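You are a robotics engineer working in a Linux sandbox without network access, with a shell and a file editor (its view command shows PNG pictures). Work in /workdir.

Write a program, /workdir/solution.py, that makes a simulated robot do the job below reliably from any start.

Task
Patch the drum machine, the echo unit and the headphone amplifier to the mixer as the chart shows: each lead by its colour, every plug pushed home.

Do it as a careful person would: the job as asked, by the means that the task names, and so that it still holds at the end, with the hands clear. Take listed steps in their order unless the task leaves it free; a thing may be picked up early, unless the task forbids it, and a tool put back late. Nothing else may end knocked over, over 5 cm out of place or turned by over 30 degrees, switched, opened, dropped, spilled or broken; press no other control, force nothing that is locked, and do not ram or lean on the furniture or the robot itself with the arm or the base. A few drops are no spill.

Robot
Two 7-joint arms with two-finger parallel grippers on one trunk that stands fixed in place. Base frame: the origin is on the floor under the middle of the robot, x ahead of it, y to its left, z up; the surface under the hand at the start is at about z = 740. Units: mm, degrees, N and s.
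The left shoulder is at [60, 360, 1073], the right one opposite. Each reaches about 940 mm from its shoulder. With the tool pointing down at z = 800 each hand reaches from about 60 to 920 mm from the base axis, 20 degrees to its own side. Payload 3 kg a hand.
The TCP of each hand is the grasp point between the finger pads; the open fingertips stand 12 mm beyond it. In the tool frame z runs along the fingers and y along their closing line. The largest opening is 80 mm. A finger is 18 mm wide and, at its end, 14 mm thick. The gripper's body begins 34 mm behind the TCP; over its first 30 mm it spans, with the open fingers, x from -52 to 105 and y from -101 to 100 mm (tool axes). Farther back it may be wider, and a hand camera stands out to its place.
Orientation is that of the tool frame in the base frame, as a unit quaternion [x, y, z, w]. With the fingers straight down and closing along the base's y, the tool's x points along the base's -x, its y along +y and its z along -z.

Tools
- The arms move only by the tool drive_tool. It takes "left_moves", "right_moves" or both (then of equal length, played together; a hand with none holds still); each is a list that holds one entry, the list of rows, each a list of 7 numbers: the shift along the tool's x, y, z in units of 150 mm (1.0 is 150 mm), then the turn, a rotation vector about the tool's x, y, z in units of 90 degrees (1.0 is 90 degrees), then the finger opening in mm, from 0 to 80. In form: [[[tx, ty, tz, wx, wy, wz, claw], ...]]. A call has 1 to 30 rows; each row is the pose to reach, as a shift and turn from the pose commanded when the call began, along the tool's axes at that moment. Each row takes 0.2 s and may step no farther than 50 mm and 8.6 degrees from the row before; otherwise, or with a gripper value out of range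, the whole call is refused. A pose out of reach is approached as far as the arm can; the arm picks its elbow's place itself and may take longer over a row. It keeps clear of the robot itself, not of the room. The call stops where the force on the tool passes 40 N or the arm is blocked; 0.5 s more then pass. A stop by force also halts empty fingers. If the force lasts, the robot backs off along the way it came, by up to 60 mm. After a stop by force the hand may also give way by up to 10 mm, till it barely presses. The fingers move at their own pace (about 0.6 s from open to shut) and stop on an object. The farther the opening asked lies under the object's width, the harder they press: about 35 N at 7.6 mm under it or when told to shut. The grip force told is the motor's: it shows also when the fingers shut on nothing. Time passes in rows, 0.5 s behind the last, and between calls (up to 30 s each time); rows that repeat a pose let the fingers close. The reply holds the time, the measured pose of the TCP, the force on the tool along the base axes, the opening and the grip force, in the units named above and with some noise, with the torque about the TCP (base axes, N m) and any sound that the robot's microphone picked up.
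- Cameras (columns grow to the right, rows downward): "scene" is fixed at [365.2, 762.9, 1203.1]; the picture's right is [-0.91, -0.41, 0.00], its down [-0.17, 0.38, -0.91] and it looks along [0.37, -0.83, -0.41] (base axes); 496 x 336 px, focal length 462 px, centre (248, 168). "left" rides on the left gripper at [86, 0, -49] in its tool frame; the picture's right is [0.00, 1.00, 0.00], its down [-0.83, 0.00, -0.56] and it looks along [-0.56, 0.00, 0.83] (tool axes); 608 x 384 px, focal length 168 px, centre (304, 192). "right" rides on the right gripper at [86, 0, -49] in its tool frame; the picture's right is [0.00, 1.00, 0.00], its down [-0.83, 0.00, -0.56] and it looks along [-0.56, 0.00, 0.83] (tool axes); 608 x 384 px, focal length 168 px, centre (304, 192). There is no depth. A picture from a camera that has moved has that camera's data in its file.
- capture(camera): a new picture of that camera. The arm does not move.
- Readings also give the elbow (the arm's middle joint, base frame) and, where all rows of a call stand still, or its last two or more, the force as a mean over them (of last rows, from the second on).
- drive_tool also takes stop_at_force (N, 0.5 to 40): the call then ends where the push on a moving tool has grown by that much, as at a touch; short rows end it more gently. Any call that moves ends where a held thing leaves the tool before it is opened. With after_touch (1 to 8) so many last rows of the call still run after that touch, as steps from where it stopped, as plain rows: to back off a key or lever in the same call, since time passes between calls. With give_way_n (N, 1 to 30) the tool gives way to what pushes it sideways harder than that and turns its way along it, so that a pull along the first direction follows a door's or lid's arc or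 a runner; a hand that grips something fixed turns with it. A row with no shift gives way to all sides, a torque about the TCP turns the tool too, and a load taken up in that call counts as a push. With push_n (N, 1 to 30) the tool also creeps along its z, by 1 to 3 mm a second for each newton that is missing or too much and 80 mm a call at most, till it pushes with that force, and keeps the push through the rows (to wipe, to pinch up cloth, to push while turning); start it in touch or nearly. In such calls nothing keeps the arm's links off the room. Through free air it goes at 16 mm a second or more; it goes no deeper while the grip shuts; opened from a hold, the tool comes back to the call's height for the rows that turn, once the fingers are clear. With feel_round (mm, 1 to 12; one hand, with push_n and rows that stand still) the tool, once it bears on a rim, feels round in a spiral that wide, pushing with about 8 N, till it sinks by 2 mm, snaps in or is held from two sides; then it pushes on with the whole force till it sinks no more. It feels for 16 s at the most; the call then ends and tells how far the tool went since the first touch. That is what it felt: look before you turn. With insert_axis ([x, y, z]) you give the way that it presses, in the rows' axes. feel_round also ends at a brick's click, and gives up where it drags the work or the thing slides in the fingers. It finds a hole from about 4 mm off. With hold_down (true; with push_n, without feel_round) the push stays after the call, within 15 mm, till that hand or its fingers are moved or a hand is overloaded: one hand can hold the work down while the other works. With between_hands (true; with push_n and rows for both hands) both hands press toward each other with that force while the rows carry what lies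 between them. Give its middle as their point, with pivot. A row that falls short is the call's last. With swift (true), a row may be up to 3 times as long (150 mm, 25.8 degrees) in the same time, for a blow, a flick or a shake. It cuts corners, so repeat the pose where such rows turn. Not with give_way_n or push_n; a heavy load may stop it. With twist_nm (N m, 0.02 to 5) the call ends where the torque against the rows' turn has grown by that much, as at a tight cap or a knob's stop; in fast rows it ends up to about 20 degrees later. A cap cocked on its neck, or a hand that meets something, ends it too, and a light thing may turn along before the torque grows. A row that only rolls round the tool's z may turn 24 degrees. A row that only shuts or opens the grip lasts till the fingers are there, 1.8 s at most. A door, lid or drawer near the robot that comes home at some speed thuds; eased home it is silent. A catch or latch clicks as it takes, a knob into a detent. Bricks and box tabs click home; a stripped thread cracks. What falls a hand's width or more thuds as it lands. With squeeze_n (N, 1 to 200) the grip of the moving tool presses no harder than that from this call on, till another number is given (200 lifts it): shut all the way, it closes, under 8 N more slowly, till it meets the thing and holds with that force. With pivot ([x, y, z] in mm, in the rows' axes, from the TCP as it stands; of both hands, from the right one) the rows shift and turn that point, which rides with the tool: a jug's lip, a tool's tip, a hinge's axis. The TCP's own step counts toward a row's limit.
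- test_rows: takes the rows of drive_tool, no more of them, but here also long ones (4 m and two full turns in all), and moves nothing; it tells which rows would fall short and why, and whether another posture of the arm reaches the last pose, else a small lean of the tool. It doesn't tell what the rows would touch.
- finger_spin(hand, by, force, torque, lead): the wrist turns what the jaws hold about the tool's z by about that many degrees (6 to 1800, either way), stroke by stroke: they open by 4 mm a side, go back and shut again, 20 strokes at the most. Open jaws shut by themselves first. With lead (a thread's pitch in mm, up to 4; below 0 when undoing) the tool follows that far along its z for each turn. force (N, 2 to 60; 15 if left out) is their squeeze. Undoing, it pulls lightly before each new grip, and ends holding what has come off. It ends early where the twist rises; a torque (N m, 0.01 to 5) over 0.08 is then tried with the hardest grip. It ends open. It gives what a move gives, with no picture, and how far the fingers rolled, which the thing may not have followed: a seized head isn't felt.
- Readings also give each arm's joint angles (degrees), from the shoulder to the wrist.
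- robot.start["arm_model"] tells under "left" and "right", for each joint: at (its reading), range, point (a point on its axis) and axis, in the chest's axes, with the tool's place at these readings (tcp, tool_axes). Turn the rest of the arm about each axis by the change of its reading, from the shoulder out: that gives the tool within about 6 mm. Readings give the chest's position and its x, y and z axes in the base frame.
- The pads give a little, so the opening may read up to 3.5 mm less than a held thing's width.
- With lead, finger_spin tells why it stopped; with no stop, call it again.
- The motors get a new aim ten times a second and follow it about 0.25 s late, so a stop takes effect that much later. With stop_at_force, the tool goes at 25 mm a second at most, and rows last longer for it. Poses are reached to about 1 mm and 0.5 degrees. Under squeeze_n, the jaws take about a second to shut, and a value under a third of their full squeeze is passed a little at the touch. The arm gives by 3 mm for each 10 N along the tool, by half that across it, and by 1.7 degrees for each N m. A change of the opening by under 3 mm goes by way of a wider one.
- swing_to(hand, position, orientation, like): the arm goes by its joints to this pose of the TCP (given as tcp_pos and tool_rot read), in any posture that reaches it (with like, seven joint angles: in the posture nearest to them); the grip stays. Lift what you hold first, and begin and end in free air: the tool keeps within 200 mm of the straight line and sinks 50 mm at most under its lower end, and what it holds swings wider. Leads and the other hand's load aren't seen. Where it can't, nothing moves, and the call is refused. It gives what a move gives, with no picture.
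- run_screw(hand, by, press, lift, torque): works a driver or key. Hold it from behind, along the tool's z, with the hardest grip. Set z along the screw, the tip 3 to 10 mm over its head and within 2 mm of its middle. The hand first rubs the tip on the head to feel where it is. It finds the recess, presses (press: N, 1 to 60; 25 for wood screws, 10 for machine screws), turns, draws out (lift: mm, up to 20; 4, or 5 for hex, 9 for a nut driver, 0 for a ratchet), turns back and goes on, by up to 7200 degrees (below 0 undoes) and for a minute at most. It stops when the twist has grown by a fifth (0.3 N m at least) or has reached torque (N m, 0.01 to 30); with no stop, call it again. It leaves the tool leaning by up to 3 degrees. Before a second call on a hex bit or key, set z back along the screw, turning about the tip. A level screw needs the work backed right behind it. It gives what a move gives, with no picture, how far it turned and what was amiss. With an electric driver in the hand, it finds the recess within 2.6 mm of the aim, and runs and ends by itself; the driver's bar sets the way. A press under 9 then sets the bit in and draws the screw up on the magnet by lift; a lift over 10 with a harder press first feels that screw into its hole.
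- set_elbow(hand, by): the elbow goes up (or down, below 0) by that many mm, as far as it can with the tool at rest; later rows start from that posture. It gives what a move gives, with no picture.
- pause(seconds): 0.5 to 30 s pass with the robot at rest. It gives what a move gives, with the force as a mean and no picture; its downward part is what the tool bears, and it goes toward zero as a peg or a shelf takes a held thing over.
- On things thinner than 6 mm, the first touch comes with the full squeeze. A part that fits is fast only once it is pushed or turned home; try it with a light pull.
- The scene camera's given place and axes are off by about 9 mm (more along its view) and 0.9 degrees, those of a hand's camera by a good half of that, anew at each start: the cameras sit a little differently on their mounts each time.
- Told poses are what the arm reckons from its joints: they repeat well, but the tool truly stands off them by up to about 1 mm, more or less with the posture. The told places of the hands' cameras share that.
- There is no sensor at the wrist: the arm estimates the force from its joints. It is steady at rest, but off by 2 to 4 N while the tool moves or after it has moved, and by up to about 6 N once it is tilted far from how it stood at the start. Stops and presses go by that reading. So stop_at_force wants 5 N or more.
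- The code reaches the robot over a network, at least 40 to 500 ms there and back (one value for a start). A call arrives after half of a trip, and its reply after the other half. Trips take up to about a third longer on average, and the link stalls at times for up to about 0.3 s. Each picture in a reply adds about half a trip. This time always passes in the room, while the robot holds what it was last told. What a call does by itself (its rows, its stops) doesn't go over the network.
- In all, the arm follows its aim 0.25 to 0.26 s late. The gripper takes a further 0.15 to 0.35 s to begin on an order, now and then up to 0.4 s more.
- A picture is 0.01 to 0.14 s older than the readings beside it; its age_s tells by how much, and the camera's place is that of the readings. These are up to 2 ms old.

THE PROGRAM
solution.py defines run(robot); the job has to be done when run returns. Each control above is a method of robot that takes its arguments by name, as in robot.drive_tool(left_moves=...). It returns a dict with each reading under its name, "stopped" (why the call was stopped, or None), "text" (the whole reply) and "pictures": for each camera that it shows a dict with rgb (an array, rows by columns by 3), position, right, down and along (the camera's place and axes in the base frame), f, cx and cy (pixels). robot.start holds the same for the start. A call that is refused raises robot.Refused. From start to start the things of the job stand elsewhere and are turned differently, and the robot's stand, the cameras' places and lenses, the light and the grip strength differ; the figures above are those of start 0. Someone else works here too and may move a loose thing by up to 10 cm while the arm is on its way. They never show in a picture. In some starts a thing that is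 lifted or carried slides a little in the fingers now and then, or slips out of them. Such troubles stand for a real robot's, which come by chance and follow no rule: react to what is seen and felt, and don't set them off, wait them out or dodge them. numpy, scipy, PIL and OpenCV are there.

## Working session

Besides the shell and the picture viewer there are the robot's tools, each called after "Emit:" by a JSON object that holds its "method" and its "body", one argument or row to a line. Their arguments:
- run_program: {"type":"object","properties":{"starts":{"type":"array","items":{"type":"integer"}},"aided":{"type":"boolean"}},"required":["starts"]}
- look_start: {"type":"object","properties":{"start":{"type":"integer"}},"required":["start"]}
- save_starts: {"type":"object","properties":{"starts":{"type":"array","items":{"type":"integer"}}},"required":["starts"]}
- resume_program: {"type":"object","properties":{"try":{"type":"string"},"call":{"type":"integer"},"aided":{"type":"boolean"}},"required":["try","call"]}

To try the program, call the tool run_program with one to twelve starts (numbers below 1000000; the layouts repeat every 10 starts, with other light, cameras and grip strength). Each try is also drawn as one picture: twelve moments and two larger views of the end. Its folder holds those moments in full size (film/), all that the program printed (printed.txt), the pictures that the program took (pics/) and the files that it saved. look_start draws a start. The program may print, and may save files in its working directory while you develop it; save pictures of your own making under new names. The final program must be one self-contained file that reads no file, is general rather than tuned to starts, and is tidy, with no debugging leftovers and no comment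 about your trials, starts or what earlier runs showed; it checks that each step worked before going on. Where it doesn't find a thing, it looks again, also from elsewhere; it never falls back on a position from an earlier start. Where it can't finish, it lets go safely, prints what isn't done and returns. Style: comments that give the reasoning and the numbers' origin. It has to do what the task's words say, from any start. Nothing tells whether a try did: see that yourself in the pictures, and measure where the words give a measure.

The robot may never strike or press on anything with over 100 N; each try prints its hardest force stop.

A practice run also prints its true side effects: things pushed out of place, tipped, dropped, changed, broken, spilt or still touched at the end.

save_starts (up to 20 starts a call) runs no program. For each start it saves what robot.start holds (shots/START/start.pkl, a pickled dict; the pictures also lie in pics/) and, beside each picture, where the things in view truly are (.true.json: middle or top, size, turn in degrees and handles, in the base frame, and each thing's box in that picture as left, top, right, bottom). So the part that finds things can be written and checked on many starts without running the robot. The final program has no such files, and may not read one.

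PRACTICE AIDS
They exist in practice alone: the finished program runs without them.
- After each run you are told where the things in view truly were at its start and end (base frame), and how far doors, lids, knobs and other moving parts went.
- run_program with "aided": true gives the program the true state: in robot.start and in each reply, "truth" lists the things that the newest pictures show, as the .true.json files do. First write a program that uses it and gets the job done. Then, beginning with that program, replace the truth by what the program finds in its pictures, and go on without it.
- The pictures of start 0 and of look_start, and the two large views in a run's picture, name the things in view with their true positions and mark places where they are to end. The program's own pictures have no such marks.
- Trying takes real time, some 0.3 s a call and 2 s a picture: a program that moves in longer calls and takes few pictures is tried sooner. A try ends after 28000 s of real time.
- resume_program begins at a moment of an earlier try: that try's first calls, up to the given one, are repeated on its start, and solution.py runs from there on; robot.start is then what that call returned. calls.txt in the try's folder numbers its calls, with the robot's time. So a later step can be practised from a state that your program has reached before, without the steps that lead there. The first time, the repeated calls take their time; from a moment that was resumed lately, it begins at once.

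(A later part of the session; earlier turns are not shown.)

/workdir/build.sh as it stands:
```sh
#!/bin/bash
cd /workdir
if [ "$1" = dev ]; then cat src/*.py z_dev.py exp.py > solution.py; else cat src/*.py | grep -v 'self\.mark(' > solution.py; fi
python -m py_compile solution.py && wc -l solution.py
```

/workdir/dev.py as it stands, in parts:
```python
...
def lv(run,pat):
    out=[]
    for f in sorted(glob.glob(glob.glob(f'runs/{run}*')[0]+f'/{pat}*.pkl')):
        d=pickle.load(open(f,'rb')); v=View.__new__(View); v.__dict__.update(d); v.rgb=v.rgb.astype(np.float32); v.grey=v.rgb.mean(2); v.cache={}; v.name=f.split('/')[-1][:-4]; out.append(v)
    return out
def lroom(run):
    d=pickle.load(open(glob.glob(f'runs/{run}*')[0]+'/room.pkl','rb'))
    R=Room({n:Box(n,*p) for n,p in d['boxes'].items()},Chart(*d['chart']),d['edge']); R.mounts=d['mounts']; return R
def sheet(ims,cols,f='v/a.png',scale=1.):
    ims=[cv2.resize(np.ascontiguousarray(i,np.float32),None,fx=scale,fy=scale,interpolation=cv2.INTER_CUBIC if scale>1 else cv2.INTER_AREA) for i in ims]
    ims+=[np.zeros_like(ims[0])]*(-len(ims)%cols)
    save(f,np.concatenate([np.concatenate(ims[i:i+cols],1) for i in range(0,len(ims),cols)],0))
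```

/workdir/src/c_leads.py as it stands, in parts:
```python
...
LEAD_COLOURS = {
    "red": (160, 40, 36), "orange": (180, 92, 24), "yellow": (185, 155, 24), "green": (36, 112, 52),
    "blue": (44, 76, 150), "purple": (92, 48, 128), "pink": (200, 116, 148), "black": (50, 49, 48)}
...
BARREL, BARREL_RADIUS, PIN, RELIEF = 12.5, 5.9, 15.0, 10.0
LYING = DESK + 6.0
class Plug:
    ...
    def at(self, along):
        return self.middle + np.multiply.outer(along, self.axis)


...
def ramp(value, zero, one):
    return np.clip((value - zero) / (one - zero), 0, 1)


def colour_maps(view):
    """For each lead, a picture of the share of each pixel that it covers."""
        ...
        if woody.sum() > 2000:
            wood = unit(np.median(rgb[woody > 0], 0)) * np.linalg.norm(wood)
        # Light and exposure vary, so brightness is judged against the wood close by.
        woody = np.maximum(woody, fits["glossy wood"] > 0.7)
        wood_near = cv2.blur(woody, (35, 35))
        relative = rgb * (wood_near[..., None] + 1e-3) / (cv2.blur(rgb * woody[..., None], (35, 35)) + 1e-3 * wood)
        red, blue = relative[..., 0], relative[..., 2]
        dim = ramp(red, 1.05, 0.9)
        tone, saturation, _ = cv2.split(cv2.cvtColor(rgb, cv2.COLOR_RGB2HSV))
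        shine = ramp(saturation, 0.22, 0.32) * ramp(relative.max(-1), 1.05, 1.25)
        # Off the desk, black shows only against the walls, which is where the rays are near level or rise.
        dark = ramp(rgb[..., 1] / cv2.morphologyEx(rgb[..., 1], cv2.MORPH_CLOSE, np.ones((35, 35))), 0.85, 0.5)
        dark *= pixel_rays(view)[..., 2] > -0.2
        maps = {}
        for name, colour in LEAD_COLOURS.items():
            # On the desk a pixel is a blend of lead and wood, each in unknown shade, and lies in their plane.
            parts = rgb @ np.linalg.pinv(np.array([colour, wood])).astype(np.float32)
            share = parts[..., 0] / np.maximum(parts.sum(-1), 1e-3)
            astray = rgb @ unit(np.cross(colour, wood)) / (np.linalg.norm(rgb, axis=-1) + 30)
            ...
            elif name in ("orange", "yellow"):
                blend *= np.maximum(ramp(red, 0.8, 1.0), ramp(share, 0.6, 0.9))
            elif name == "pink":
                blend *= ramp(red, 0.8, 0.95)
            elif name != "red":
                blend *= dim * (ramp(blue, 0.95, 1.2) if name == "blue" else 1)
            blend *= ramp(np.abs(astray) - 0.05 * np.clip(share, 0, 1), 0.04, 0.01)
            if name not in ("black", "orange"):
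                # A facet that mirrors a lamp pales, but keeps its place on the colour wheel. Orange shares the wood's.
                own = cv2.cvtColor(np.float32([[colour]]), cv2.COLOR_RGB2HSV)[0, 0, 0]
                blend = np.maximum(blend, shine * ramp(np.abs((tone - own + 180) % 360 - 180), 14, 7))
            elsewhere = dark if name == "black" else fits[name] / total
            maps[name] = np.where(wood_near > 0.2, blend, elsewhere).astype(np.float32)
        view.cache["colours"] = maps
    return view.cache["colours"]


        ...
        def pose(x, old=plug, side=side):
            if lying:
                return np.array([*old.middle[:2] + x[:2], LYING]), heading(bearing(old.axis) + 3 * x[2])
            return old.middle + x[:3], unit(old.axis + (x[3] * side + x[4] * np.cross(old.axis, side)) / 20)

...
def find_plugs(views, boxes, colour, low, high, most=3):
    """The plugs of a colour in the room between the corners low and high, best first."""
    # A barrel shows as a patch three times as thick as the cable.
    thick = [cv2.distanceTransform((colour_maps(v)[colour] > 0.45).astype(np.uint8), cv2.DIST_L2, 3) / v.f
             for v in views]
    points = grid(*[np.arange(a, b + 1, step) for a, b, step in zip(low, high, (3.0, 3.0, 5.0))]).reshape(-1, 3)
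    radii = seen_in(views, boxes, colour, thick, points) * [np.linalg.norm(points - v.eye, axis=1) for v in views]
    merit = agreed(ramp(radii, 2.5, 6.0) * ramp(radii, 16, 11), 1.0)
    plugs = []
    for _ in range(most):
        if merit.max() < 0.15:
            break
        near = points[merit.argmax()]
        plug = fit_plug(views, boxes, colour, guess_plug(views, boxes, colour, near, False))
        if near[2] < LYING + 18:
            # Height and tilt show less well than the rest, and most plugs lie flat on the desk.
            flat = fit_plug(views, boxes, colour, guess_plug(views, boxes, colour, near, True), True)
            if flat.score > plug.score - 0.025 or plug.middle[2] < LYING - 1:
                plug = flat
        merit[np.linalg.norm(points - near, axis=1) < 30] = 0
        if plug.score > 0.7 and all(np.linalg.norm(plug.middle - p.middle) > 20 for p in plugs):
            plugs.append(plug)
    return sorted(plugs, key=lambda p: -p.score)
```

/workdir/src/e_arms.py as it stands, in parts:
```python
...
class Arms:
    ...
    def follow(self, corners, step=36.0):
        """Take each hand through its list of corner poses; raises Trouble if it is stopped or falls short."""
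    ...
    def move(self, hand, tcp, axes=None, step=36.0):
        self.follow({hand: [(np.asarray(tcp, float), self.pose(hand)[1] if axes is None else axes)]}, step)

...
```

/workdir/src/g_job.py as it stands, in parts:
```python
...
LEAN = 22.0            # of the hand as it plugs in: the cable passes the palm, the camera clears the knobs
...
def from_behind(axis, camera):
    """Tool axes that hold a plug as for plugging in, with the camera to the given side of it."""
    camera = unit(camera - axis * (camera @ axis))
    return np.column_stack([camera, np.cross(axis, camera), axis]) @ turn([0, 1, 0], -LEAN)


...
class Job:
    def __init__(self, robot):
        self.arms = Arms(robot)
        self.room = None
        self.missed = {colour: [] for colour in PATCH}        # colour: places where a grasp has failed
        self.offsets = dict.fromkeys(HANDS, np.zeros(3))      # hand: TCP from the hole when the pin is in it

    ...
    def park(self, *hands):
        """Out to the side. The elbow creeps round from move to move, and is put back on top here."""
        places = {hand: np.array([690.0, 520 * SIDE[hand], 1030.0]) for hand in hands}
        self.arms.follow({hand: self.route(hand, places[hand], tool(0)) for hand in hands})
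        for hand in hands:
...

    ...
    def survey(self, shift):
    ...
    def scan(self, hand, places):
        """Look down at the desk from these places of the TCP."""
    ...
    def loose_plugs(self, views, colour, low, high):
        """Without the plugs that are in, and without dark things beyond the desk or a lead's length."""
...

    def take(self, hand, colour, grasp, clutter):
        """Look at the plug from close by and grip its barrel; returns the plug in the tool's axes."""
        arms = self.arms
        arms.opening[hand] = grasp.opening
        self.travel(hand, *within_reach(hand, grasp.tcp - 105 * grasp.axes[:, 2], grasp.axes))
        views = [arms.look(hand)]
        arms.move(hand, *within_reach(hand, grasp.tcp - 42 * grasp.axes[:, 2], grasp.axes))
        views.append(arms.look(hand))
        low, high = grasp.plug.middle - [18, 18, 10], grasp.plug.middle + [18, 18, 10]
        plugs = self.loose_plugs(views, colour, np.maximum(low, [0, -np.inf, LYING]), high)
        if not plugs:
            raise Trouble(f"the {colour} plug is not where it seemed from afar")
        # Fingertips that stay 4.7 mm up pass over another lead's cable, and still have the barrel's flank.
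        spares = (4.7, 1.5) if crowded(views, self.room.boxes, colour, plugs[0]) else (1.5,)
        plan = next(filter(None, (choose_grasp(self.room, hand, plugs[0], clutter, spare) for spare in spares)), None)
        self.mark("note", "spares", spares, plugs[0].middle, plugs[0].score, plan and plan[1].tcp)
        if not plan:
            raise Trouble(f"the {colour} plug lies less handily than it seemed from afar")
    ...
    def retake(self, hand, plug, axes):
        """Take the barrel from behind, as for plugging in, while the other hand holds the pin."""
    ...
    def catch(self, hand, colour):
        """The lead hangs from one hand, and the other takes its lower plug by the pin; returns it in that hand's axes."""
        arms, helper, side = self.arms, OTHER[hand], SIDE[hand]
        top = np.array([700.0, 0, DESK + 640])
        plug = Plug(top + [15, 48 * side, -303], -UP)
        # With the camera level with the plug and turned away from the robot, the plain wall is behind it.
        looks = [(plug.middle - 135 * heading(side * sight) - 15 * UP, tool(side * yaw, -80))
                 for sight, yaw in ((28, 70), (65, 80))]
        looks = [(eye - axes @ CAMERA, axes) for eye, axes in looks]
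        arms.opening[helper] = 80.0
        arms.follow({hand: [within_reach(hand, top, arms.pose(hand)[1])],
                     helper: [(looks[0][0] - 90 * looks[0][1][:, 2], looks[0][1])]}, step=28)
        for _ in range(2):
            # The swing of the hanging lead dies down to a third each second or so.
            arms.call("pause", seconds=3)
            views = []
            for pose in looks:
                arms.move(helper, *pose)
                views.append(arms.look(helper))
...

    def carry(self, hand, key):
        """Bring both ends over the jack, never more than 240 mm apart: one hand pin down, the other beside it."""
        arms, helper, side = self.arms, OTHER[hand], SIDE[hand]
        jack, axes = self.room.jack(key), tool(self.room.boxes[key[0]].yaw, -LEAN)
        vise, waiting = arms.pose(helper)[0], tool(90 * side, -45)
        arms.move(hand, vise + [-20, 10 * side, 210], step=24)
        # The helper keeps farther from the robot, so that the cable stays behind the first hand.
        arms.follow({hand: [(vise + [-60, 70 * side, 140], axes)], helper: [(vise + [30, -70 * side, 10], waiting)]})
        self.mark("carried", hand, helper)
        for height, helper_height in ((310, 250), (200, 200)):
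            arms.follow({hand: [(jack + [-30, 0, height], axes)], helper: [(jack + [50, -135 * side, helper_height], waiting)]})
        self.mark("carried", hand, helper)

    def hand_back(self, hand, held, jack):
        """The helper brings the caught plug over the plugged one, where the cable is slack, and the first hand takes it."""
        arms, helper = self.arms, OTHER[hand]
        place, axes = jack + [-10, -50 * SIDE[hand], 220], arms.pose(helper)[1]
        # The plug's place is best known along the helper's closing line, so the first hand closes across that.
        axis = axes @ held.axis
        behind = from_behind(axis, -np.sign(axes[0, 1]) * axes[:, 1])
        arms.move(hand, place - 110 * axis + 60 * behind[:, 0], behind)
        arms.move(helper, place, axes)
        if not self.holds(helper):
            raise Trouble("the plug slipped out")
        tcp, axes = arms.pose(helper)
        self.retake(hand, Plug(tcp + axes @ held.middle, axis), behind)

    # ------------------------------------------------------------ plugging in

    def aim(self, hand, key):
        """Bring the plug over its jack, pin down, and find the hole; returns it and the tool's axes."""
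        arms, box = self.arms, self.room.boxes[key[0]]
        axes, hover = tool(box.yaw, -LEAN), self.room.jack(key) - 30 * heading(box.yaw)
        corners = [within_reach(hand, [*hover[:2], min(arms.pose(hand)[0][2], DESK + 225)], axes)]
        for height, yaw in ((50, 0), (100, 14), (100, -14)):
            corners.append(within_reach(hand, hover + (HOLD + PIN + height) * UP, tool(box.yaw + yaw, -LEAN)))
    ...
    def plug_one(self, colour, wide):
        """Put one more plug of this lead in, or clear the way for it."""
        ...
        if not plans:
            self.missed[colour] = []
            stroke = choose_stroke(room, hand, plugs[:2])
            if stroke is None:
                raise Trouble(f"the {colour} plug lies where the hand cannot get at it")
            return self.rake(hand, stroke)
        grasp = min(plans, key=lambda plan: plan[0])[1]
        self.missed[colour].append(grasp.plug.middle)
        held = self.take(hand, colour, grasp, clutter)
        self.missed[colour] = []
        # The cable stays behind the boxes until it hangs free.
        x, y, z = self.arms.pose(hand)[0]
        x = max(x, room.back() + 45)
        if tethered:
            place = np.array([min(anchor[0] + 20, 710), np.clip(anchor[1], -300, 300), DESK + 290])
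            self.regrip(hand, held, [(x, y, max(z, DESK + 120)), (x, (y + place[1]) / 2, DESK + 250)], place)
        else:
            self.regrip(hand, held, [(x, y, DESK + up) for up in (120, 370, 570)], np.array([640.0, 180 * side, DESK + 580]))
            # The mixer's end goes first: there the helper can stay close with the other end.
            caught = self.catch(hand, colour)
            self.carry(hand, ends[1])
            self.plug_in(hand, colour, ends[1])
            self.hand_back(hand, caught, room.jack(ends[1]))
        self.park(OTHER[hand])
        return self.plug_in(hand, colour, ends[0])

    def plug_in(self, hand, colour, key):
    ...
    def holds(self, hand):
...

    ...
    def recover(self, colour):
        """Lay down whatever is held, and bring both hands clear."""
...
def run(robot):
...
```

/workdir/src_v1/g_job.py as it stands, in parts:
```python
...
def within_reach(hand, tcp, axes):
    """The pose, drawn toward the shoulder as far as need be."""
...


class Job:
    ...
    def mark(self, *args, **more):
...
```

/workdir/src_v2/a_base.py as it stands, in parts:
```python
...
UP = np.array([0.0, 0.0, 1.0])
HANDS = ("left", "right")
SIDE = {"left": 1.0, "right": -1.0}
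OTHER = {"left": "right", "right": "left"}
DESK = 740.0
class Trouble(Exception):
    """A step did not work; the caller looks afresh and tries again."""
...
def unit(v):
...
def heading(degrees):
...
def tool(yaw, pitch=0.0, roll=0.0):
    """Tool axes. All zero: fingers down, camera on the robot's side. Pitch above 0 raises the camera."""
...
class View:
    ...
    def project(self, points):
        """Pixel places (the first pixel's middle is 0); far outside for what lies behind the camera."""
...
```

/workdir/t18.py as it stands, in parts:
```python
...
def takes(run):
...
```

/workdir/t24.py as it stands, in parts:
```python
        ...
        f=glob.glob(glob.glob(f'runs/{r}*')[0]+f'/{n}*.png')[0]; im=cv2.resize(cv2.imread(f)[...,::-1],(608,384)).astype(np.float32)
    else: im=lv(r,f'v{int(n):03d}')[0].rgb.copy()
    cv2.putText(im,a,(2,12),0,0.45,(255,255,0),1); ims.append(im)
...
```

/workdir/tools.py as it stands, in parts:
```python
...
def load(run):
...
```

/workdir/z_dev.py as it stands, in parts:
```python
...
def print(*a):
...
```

View /workdir/v/a.png

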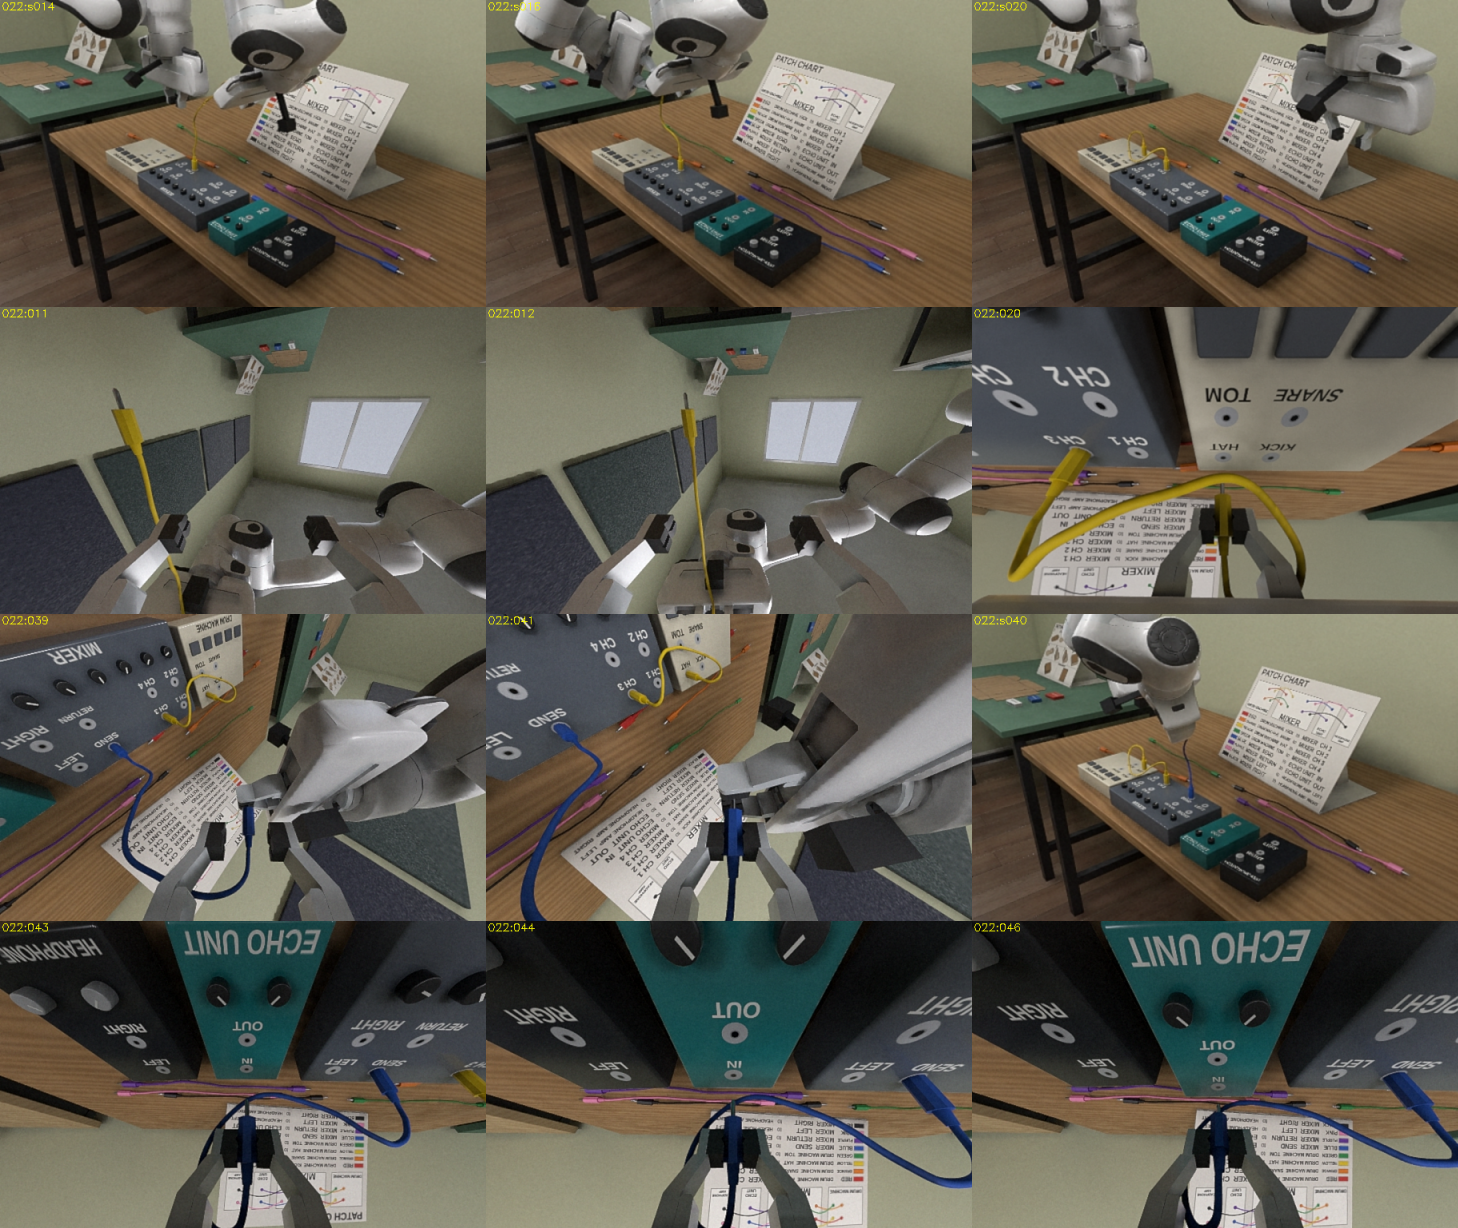

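```bash
cd /workdir
python - <<'E'
s=open('src/g_job.py').read()
def rep(a,b,cnt=1):
    global s
    assert s.count(a)>=1,a
    s=s.replace(a,b,cnt)
a=s.index("    def carry(self"); b=s.index("    # ------------------------------------------------------------ plugging in")
s=s[:a]+'''    def carry(self, hand, key):
        """Bring both ends to the jack, never more than 260 mm apart: one hand pin down, the other beside it."""
        arms, helper, side = self.arms, OTHER[hand], SIDE[hand]
        jack, axes = self.room.jack(key), tool(self.room.boxes[key[0]].yaw, -LEAN)
        vise, waiting = arms.pose(helper)[0], tool(78 * side, -45)
        if not self.variant:
            arms.move(hand, vise + [-20, 10 * side, 210], step=24)
        # The helper keeps farther from the robot, so that the cable stays behind the first hand.
        arms.follow({hand: [(vise + [-60, 70 * side, 140], axes)], helper: [(vise + [20, -70 * side, 10], waiting)]})
        self.mark("carried", hand, helper)
        for height, helper_height in ((290, 260), (200, 185)):
            arms.follow({hand: [(jack + [-30, 0, height], axes)],
                         helper: [within_reach(helper, jack + [25, -205 * side, helper_height], waiting)]})
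        self.mark("carried", hand, helper)

    def hand_back(self, hand, held, jack):
        """The helper brings the caught plug over its jack, and the first hand takes it."""
        arms, helper = self.arms, OTHER[hand]
        place, axes = within_reach(helper, jack + [20, 0, 185], arms.pose(helper)[1])
        # The plug's place is best known along the helper's closing line, so the first hand closes across that.
        axis = axes @ held.axis
        behind = from_behind(axis, -np.sign(axes[0, 1]) * axes[:, 1])
        arms.move(hand, place - 110 * axis + 60 * behind[:, 0], behind)
        arms.move(helper, place, axes)
        if not self.holds(helper):
            raise Trouble("the plug slipped out")
        tcp, axes = arms.pose(helper)
        self.retake(hand, Plug(tcp + axes @ held.middle, axis), behind)

'''+s[b:]
rep('''            # The mixer's end goes first: there the helper can stay close with the other end.
            caught = self.catch(hand, colour)
            self.carry(hand, ends[1])
            self.plug_in(hand, colour, ends[1])
''','''            # The outer end goes first. The other way round, the cable would curl under the second plug.
            caught = self.catch(hand, colour)
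            self.carry(hand, ends[0])
            self.plug_in(hand, colour, ends[0])
''')
rep("return self.plug_in(hand, colour, ends[0])","return self.plug_in(hand, colour, ends[-1])")
rep('''        plug = Plug(top + [15, 48 * side, -303], -UP)
''','''        plug, holding = Plug(top + [22, 55 * side, -300], -UP), arms.pose(hand)[1]
        if self.variant:
            top, holding = np.array([640.0, 50 * side, DESK + 600]), tool(0, -LEAN)
            plug = Plug(top + [70, 10 * side, -255], -UP)
''')
rep("within_reach(hand, top, arms.pose(hand)[1])","within_reach(hand, top, holding)")
rep('''        self.room = None
''','''        self.room = None
        self.variant = 0
''')
open('src/g_job.py','w').write(s)
s=open('src/c_leads.py').read()
rep("or plug.middle[2] < LYING - 1:","or plug.at(np.array([-BARREL, BARREL]))[:, 2].min() < LYING - 1.5:")
open('src/c_leads.py','w').write(s)
E
cat t30.py; cat t18.py
```

```text
exec(open('dev.py').read())
C=[('017_start11',131,'black'),('017_start11',132,'black'),('017_start14',172,'black'),('017_start18',218,'black'),('017_start12',50,'green'),('017_start14',28,'yellow'),('021',27,'black'),('021',28,'black')]
a=[];b=[]
for r,n,c in C:
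    v=lv(r,f'v{n:03d}')[0]; w=np.s_[140:260,270:370]
    a.append((v.rgb/v.white)[w]); b.append(np.repeat(colour_maps(v)[c][w][...,None],3,2)*255)
sheet(a+b,8,scale=2)
exec(open('dev.py').read())
import re,os,sys
def takes(run):
    d=glob.glob(f'runs/{run}*')[0]; f=d+'/log.txt' if os.path.exists(d+'/log.txt') else d+'/printed.txt'
    C=[(int(m[2]),m[1]) for m in re.finditer(r'== (\w+) .* v=(\d+)',open(f).read())]
    V=lv(run,'v*take')
    for a,b in zip(V[::2],V[1::2]):
        n=int(a.name[1:4]); yield [c for k,c in C if k<n][-1],[a,b]
def beside(views,boxes,plug):
    across=unit(np.cross(UP,plug.axis))
    spots=plug.at(np.linspace(-9,9,4))[:,None]+np.multiply.outer([s*y for s in (-1,1) for y in (8.5,10.5,13,16,19,22,25)],across)
    spots[...,2]=DESK+3
    ims=[np.max(list(colour_maps(v).values()),0) for v in views]
    return agreed(seen_in(views,boxes,None,ims,spots),0.01)
if __name__=='__main__':
  for run in sys.argv[1:]:
    R=lroom(run); o=[]
    for c,V in list(takes(run))[:16]:
        p=V[1].tcp+45*V[1].tool[:,2]
        P=find_plugs(V,R.boxes,c,np.maximum(p-[18,18,10],[0,-9e9,LYING]),p+[18,18,10])
        if not P: o.append(c[:3]+' -'); continue
        b=beside(V,R.boxes,P[0]); o.append(f'{V[0].name[1:4]}{c[:3]} {np.sort(b,0)[-2:].mean(0).max():.2f}')
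    print(run,' | '.join(o))
```

```bash
cd /workdir && cat > t33.py <<'E'
exec(open('dev.py').read())
import sys
# t33.py run:view:colour:x,y,z ...  crops around a point
a=[];b=[]
for arg in sys.argv[1:]:
    r,n,c,p=arg.split(':'); v=lv(r,f'v{int(n):03d}')[0]
    P=np.array([float(x) for x in p.split(',')]) if p else v.tcp+45*v.tool[:,2]
    u=v.project(P).round().astype(int); h=int(np.clip(45*v.f/np.linalg.norm(P-v.eye),20,70))
    cut=lambda im: cv2.resize(cv2.getRectSubPix(np.float32(im),(2*h,2*h),tuple(map(float,u))),(200,200),interpolation=cv2.INTER_NEAREST)
    a.append(cut(v.rgb/v.white)); b.append(np.repeat(cut(colour_maps(v)[c])[...,None],3,2)*255)
    if c=='green': print(arg,(v.rgb/v.white)[u[1]-2:u[1]+3,u[0]].round())
sheet(a+b,len(a))
E
python t33.py 022:1:yellow:760,336,746 022:2:yellow:760,336,746 022:3:yellow:823,6,746 022:11:yellow:726,59,1081 022:22:black:881,-452,746 022:21:black:881,-452,746 017_start12:50:green:
```

```text
017_start12:50:green: [[37. 85. 46.]
 [36. 87. 46.]
 [38. 89. 46.]
 [41. 89. 49.]
 [43. 86. 47.]]
```

View /workdir/v/a.png

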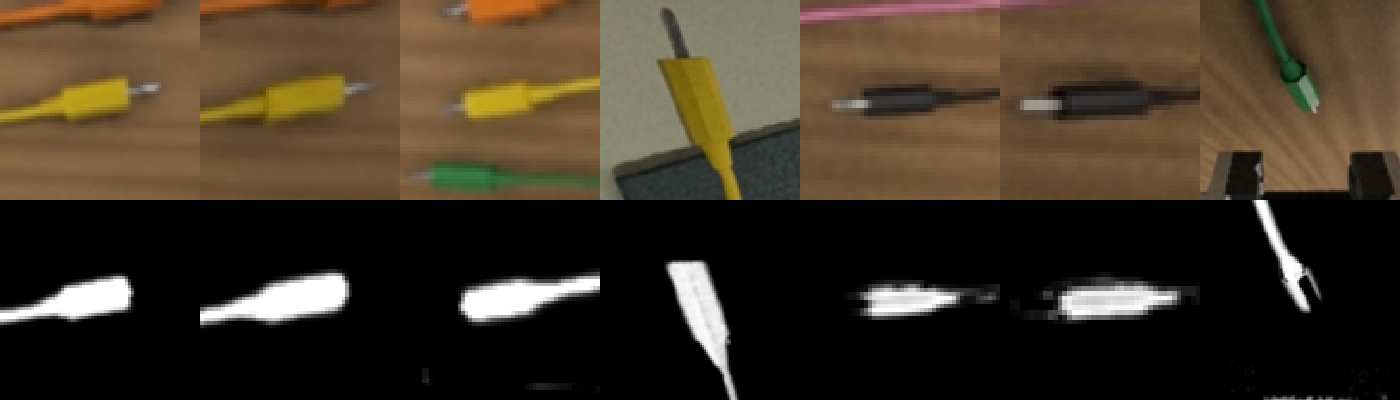

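```bash
cd /workdir && python - <<'E'
exec(open('dev.py').read())
for r,n,c,p in (('017_start12',50,'green',None),('017_start14',28,'yellow',None),('022',1,'yellow',(760,336,746))):
    v=lv(r,f'v{n:03d}')[0]; P=v.tcp+45*v.tool[:,2] if p is None else np.array(p); u=v.project(P).round().astype(int)
    rgb=cv2.GaussianBlur(v.rgb/v.white,(0,0),0.6)+1; hsv=cv2.cvtColor(rgb,cv2.COLOR_RGB2HSV)
    sl=[(u[1]+4,x) for x in range(u[0]-8,u[0]+10)] if p is None else [(y,u[0]) for y in range(u[1]-7,u[1]+8)]
    print(r,c,cv2.cvtColor(np.float32([[LEAD_COLOURS[c]]]),cv2.COLOR_RGB2HSV)[0,0])
    for y,x in sl: print('  ',rgb[y,x].round(),hsv[y,x],'%.2f'%colour_maps(v)[c][y,x])
E
```

```text
017_start12 green [132.63   0.68 112.  ]
   [109.  83.  55.] [ 31.42   0.49 108.62] 0.00
   [110.  84.  56.] [ 31.36   0.49 109.99] 0.00
   [111.  85.  56.] [ 32.05   0.49 110.82] 0.00
   [113.  88.  58.] [ 32.26   0.49 113.41] 0.00
   [115.  90.  61.] [ 32.33   0.47 115.29] 0.00
   [113.  90.  61.] [ 33.76   0.46 112.79] 0.00
   [105.  90.  60.] [ 40.55   0.42 104.57] 0.05
   [88. 89. 56.] [61.49  0.37 88.67] 0.29
   [68. 86. 51.] [91.17  0.4  86.37] 0.53
   [53. 88. 49.] [112.79   0.44  87.58] 0.76
   [46. 91. 48.] [122.52   0.49  90.6 ] 0.88
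   [44. 91. 47.] [123.78   0.51  91.01] 0.91
   [45. 88. 48.] [123.55   0.49  88.33] 0.88
   [57. 93. 58.] [123.07   0.39  92.95] 0.49
   [ 99. 127.  98.] [116.42   0.23 126.99] 0.00
   [138. 156. 132.] [104.75   0.15 156.33] 0.00
   [147. 156. 135.] [ 86.38   0.13 155.85] 0.00
   [117. 117.  98.] [ 61.5    0.16 117.28] 0.00
017_start14 yellow [ 48.82   0.87 185.  ]
   [73. 56. 36.] [32.23  0.5  72.6 ] 0.00
   [75. 59. 38.] [33.67  0.5  75.47] 0.00
   [81. 63. 40.] [34.93  0.51 80.62] 0.00
   [86. 67. 38.] [36.83  0.56 86.15] 0.03
   [99. 79. 40.] [39.63  0.6  99.47] 0.21
   [116.  95.  46.] [ 42.27   0.61 116.17] 0.62
   [122. 101.  44.] [ 43.61   0.64 121.98] 0.96
   [123. 102.  42.] [ 44.25   0.66 123.25] 1.00
   [125. 104.  44.] [ 44.61   0.65 125.15] 1.00
   [132. 113.  55.] [ 45.04   0.59 131.86] 1.00
   [142. 124.  73.] [ 44.35   0.49 142.36] 1.00
   [137. 118.  74.] [ 42.17   0.46 137.18] 1.00
   [121. 101.  62.] [ 39.49   0.49 121.41] 0.55
   [110.  88.  53.] [ 36.6    0.52 110.46] 0.04
   [106.  82.  51.] [ 34.05   0.52 105.78] 0.01
   [104.  80.  52.] [ 32.36   0.5  103.66] 0.00
   [103.  80.  53.] [ 31.6    0.48 103.31] 0.00
   [103.  79.  53.] [ 31.19   0.48 103.21] 0.00
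022 yellow [ 48.82   0.87 185.  ]
   [116.  89.  38.] [ 39.26   0.67 116.2 ] 0.38
   [143. 115.  36.] [ 44.35   0.75 142.87] 1.00
   [173. 145.  36.] [ 47.37   0.79 173.39] 1.00
   [187. 157.  31.] [ 48.44   0.83 187.34] 1.00
   [188. 158.  25.] [ 48.88   0.87 188.41] 1.00
   [188. 158.  25.] [ 48.96   0.87 187.79] 1.00
   [186. 156.  25.] [ 49.1    0.87 185.58] 1.00
   [184. 156.  26.] [ 49.38   0.86 183.89] 1.00
   [183. 156.  30.] [ 49.41   0.84 182.87] 1.00
   [173. 147.  31.] [ 48.96   0.82 172.75] 1.00
   [145. 121.  23.] [ 48.07   0.84 145.37] 1.00
   [120.  98.  24.] [ 46.23   0.8  119.67] 0.84
   [94. 73. 25.] [41.62  0.74 94.16] 0.00
   [87. 65. 33.] [35.49  0.61 86.65] 0.00
   [94. 70. 45.] [30.86  0.52 93.9 ] 0.00
```

```bash
cd /workdir && cat > t34.py <<'E'
exec(open('t18.py').read().split("if __name__")[0])
from multiprocessing import Pool
def one(run):
    R=lroom(run); o=[]
    for c,V in takes(run):
        p=V[1].tcp+45*V[1].tool[:,2]
        P=find_plugs(V,R.boxes,c,np.maximum(p-[18,18,10],[0,-9e9,LYING]),p+[18,18,10])
        o.append((run[-2:],V[1].name[1:4],c,P[0].score if P else 0))
    return o
cv2.setNumThreads(1)
with Pool(4) as p: O=sum(p.map(one,[f'017_start{s}' for s in (11,12,13,14,15,16,17,18)]),[])
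for c in LEAD_COLOURS:
    o=[x for x in O if x[2]==c]; print(c,len(o),'median %.3f'%np.median([x[3] for x in o]),' '.join(f'{x[0]}:{x[1]}={x[3]:.2f}' for x in o if x[3]<0.86))
E
nproc; time OMP_NUM_THREADS=1 python t34.py
python - <<'E'
s=open('/workdir/src/c_leads.py').read()
def rep(a,b,cnt=1):
    global s
    assert s.count(a)>=1,a
    s=s.replace(a,b,cnt)
rep('''        tone, saturation, _ = cv2.split(cv2.cvtColor(rgb, cv2.COLOR_RGB2HSV))
        shine = ramp(saturation, 0.22, 0.32) * ramp(relative.max(-1), 1.05, 1.25)
''','''        shine = ramp(relative.min(-1), 1.05, 1.2)
''')
rep('''                own = cv2.cvtColor(np.float32([[colour]]), cv2.COLOR_RGB2HSV)[0, 0, 0]
                blend = np.maximum(blend, shine * ramp(np.abs((tone - own + 180) % 360 - 180), 14, 7))
''','''                own = unit(colour - np.mean(colour))
                off = np.abs(rgb @ unit(np.cross(own, [1, 1, 1])))
                blend = np.maximum(blend, shine * ramp(rgb @ own, 6, 12) * ramp(off, *((9, 5) if name == "yellow" else (13, 8))))
''')
open('/workdir/src/c_leads.py','w').write(s)
E
OMP_NUM_THREADS=1 python t34.py
```

```text
2
red 26 median 0.967 18:106=0.00
orange 16 median 0.943 16:096=0.82
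yellow 27 median 0.941 18:028=0.00 18:256=0.00 18:294=0.00
green 18 median 0.972 12:050=0.79
blue 27 median 0.961 
purple 24 median 0.956 
pink 22 median 0.959 13:204=0.00 13:240=0.00
black 24 median 0.923 12:230=0.72 14:172=0.86 15:156=0.83
red 26 median 0.937 18:106=0.00
orange 16 median 0.943 16:096=0.82
yellow 27 median 0.923 16:234=0.80 17:028=0.86 18:028=0.00 18:256=0.00 18:294=0.00
green 18 median 0.967 11:056=0.84 12:050=0.82 12:070=0.83 14:102=0.82 16:060=0.78 17:124=0.73
blue 27 median 0.966 
purple 24 median 0.851 12:162=0.00 13:176=0.83 13:196=0.81 13:332=0.78 13:352=0.77 13:442=0.77 13:462=0.00 16:148=0.81 16:164=0.83 16:170=0.00 17:166=0.80 18:182=0.78
pink 22 median 0.956 13:204=0.00 13:240=0.00
black 24 median 0.923 12:230=0.72 14:172=0.86 15:156=0.83
real	1m12.816s
user	2m6.073s
sys	0m6.420s
```

```bash
cd /workdir && python t33.py 017_start12:162:purple: 017_start16:170:purple: 017_start17:124:green: 017_start12:50:green: 017_start16:234:yellow: 017_start18:28:yellow: 017_start12:230:black:
```

```text
017_start17:124:green: [[ 63. 124.  67.]
 [ 65. 118.  63.]
 [ 78. 116.  65.]
 [ 86. 107.  60.]
 [111. 110.  66.]]
017_start12:50:green: [[37. 85. 46.]
 [36. 87. 46.]
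 [38. 89. 46.]
 [41. 89. 49.]
 [43. 86. 47.]]
```

View /workdir/v/a.png

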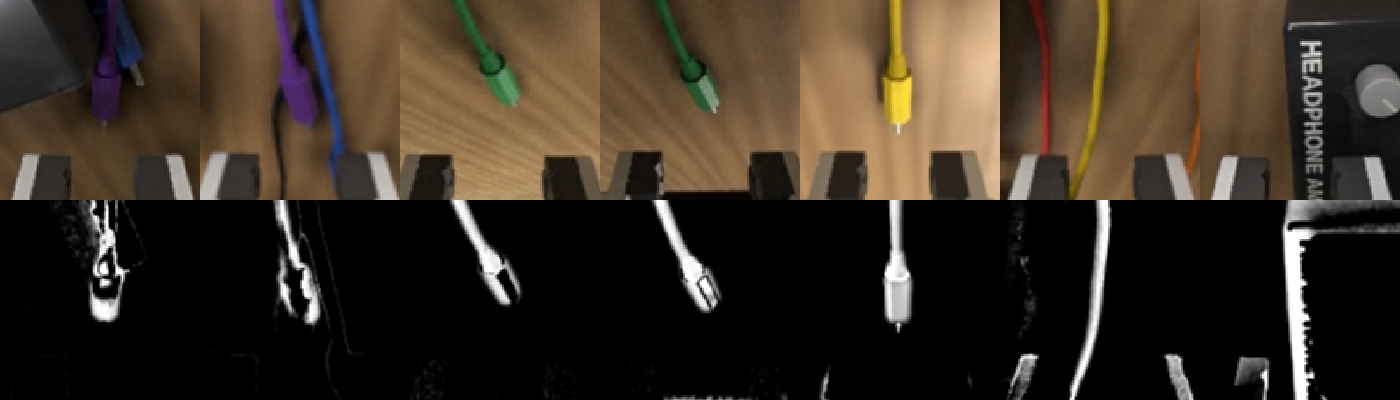

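```bash
cd /workdir && python - <<'E'
s=open('/workdir/src/c_leads.py').read()
def rep(a,b,cnt=1):
    global s
    assert s.count(a)>=1,a
    s=s.replace(a,b,cnt)
rep('''        shine = ramp(relative.min(-1), 1.05, 1.2)
''','')
rep('''                # A facet that mirrors a lamp pales, but keeps its place on the colour wheel. Orange shares the wood's.
''','''                # A facet that mirrors a lamp pales, but keeps its place on the colour wheel. Orange has
                # the wood's place, and yellow is so near it that it has to outshine the wood in all channels.
''')
rep('''                off = np.abs(rgb @ unit(np.cross(own, [1, 1, 1])))
                blend = np.maximum(blend, shine * ramp(rgb @ own, 6, 12) * ramp(off, *((9, 5) if name == "yellow" else (13, 8))))
''','''                chroma, off = rgb @ own, np.abs(rgb @ unit(np.cross(own, [1, 1, 1])))
                shine, slack = (relative.min(-1), 2) if name == "yellow" else (relative.max(-1), 6)
                blend = np.maximum(blend, ramp(shine, 1.05, 1.22) * ramp(chroma, 8, 16) * ramp(off - 0.1 * chroma, slack + 4, slack))
''')
open('/workdir/src/c_leads.py','w').write(s)
E
OMP_NUM_THREADS=1 python t34.py
```

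```text
red 26 median 0.937 18:106=0.00
orange 16 median 0.943 16:096=0.82
yellow 27 median 0.933 16:234=0.80 17:028=0.86 18:028=0.00 18:256=0.00 18:294=0.00
green 18 median 0.972 
blue 27 median 0.942 
purple 24 median 0.942 
pink 22 median 0.935 13:204=0.00 13:240=0.00
black 24 median 0.923 12:230=0.72 14:172=0.86 15:156=0.83
```

```bash
cd /workdir && python - <<'E'
s=open('/workdir/src/c_leads.py').read()
def rep(a,b,cnt=1):
    global s
    assert s.count(a)>=1,a
    s=s.replace(a,b,cnt)
rep('''                blend = np.maximum(blend, ramp(shine, 1.05, 1.22) * ramp(chroma, 8, 16) * ramp(off - 0.1 * chroma, slack + 4, slack))
''','''                gloss = ramp(shine, 1.05, 1.22) * ramp(chroma, 8, 16) * ramp(off - 0.1 * chroma, slack + 4, slack)
                blend = np.maximum(blend, np.minimum(gloss, cv2.erode(np.maximum(blend, gloss), None)))
''')
open('/workdir/src/c_leads.py','w').write(s)
s=open('/workdir/src/g_job.py').read()
rep("heading(side * sight) - 15 * UP","heading(side * sight) + 5 * UP")
rep('''    def take(self, hand, colour, grasp, clutter):
        """Look at the plug from close by and grip its barrel; returns the plug in the tool's axes."""''','''    def take(self, hand, colour, grasp, clutter, overhead):
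        """Look at the plug from close by too, and grip its barrel; returns the plug in the tool's axes."""''')
rep("plugs = self.loose_plugs(views, colour, np.maximum(low","plugs = self.loose_plugs(views + overhead, colour, np.maximum(low")
rep("self.take(hand, colour, grasp, clutter)","self.take(hand, colour, grasp, clutter, views)")
open('/workdir/src/g_job.py','w').write(s)
E
OMP_NUM_THREADS=1 python t34.py; python - <<'E'
import pickle
for s in (1,6):
    print(pickle.load(open(f'/workdir/shots/{s}/start.pkl','rb'))['left_tcp_pos'])
E
cat > exp.py <<'E'
def run(robot):
    global MARKS, SCENES
    MARKS="trouble".split(); SCENES="trouble caught left".split()
    job = Job(robot); job.survey((0,0,0)); job.park(*HANDS)
    job.variant = int(job.room.boxes["echo unit"].middle[0] < 641)
    print("variant", job.variant)
    for c in "yellow", "green", "blue", "black":
        try:
            job.plug_one(c, False)
        except Trouble as t:
            print(t); job.mark("trouble", *HANDS); job.recover(c)
        job.park(*HANDS)
    job.scan("left", [(720, 30, 1020)]); job.park("left"); job.scan("right", [(720, -280, 1020)])
    print("done")
E
./build.sh dev
```

```text
red 26 median 0.971 18:106=0.00
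orange 16 median 0.943 16:096=0.82
yellow 27 median 0.935 16:234=0.82 17:028=0.77 18:028=0.00 18:256=0.00 18:294=0.00
green 18 median 0.972 
blue 27 median 0.965 
purple 24 median 0.959 
pink 22 median 0.961 13:204=0.00 13:240=0.00
black 24 median 0.923 12:230=0.72 14:172=0.86 15:156=0.83
[581.8, 208.7, 1033.3]
[540.6, 190.5, 1020.0]
1624 solution.py
```

Emit:
{"method": "run_program", "body": {
  "starts": [11,16],
  "aided": true
}}

```text
start 11: the program ran to its end; ended at 687 s after 424 calls; force stops 0; side effects: none; picture: runs/023_start11/film.png
truly, at the start (base frame, mm): red patch lead middle [708.0, 91.0, 743.0]; red jack plug middle [673.0, 257.0, 747.0], turned 104.0 degrees; red jack plug middle [742.0, -74.0, 746.0], turned 22.0 degrees; orange patch lead middle [751.0, 181.0, 743.0]; orange jack plug middle [721.0, 347.0, 746.0], turned -171.0 degrees; orange jack plug middle [781.0, 15.0, 746.0], turned 30.0 degrees; yellow patch lead middle [791.0, 172.0, 743.0]; yellow jack plug middle [759.0, 337.0, 746.0], turned -170.0 degrees; yellow jack plug middle [823.0, 6.0, 746.0], turned 12.0 degrees; green patch lead middle [870.0, 151.0, 743.0]; green jack plug middle [878.0, 320.0, 746.0], turned -179.0 degrees; green jack plug middle [862.0, -18.0, 746.0], turned 177.0 degrees; blue patch lead middle [757.0, -365.0, 743.0]; blue jack plug middle [749.0, -197.0, 746.0], turned 2.0 degrees; blue jack plug middle [765.0, -534.0, 746.0], turned -19.0 degrees; purple patch lead middle [805.0, -344.0, 743.0]
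truly, at the end (base frame, mm): red patch lead middle [707.0, 91.0, 743.0]; red jack plug middle [673.0, 256.0, 747.0], turned 104.0 degrees; red jack plug middle [742.0, -74.0, 746.0], turned 13.0 degrees; orange patch lead middle [751.0, 181.0, 743.0]; orange jack plug middle [721.0, 347.0, 746.0], turned -171.0 degrees; orange jack plug middle [781.0, 15.0, 746.0], turned 30.0 degrees; yellow patch lead middle [718.0, 26.0, 872.0]; yellow jack plug middle [692.0, 62.0, 797.0], turned -91.0 degrees; yellow jack plug middle [685.0, -50.0, 801.0], turned 135.0 degrees; green patch lead middle [680.0, 27.0, 854.0]; green jack plug middle [649.0, 63.0, 797.0], turned 89.0 degrees; green jack plug middle [642.0, -50.0, 801.0], turned 16.0 degrees; blue patch lead middle [709.0, -222.0, 881.0]; blue jack plug middle [685.0, -145.0, 801.0], turned 40.0 degrees; blue jack plug middle [692.0, -288.0, 796.0], turned -88.0 degrees; purple patch lead middle [805.0, -344.0, 743.0]

start 16: the program ran to its end; ended at 558 s after 302 calls; force stops 0; side effects: none; picture: runs/023_start16/film.png
truly, at the start (base frame, mm): red patch lead middle [765.0, 168.0, 743.0]; red jack plug middle [765.0, 337.0, 746.0], turned 178.0 degrees; red jack plug middle [766.0, -1.0, 746.0], turned 178.0 degrees; orange patch lead middle [783.0, 88.0, 743.0]; orange jack plug middle [792.0, 257.0, 746.0], turned 176.0 degrees; orange jack plug middle [773.0, -80.0, 746.0], turned -2.0 degrees; yellow patch lead middle [812.0, 189.0, 743.0]; yellow jack plug middle [807.0, 358.0, 746.0], turned -179.0 degrees; yellow jack plug middle [816.0, 20.0, 746.0], turned 3.0 degrees; green patch lead middle [874.0, 150.0, 743.0]; green jack plug middle [874.0, 319.0, 746.0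], turned -177.0 degrees; green jack plug middle [873.0, -19.0, 746.0], turned 179.0 degrees; blue patch lead middle [770.0, -332.0, 744.0]; blue jack plug middle [769.0, -163.0, 746.0], turned 26.0 degrees; blue jack plug middle [777.0, -501.0, 746.0], turned -86.0 degrees; purple patch lead middle [799.0, -326.0, 743.0]
truly, at the end (base frame, mm): red patch lead middle [769.0, 168.0, 743.0]; red jack plug middle [765.0, 337.0, 746.0], turned -178.0 degrees; red jack plug middle [766.0, -1.0, 746.0], turned -1.0 degrees; orange patch lead middle [785.0, 88.0, 743.0]; orange jack plug middle [792.0, 258.0, 746.0], turned 171.0 degrees; orange jack plug middle [773.0, -80.0, 746.0], turned 27.0 degrees; yellow patch lead middle [732.0, 274.0, 768.0]; yellow jack plug middle [787.0, 354.0, 746.0], turned 31.0 degrees; yellow jack plug middle [759.0, 127.0, 755.0], turned -70.0 degrees; green patch lead middle [687.0, 29.0, 824.0]; green jack plug middle [650.0, 77.0, 796.0], turned -97.0 degrees; green jack plug middle [655.0, -53.0, 801.0], turned 91.0 degrees; blue patch lead middle [779.0, -357.0, 743.0]; blue jack plug middle [772.0, -188.0, 746.0], turned 53.0 degrees; blue jack plug middle [780.0, -526.0, 746.0], turned 71.0 degrees; purple patch lead middle [799.0, -326.0, 743.0]
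```

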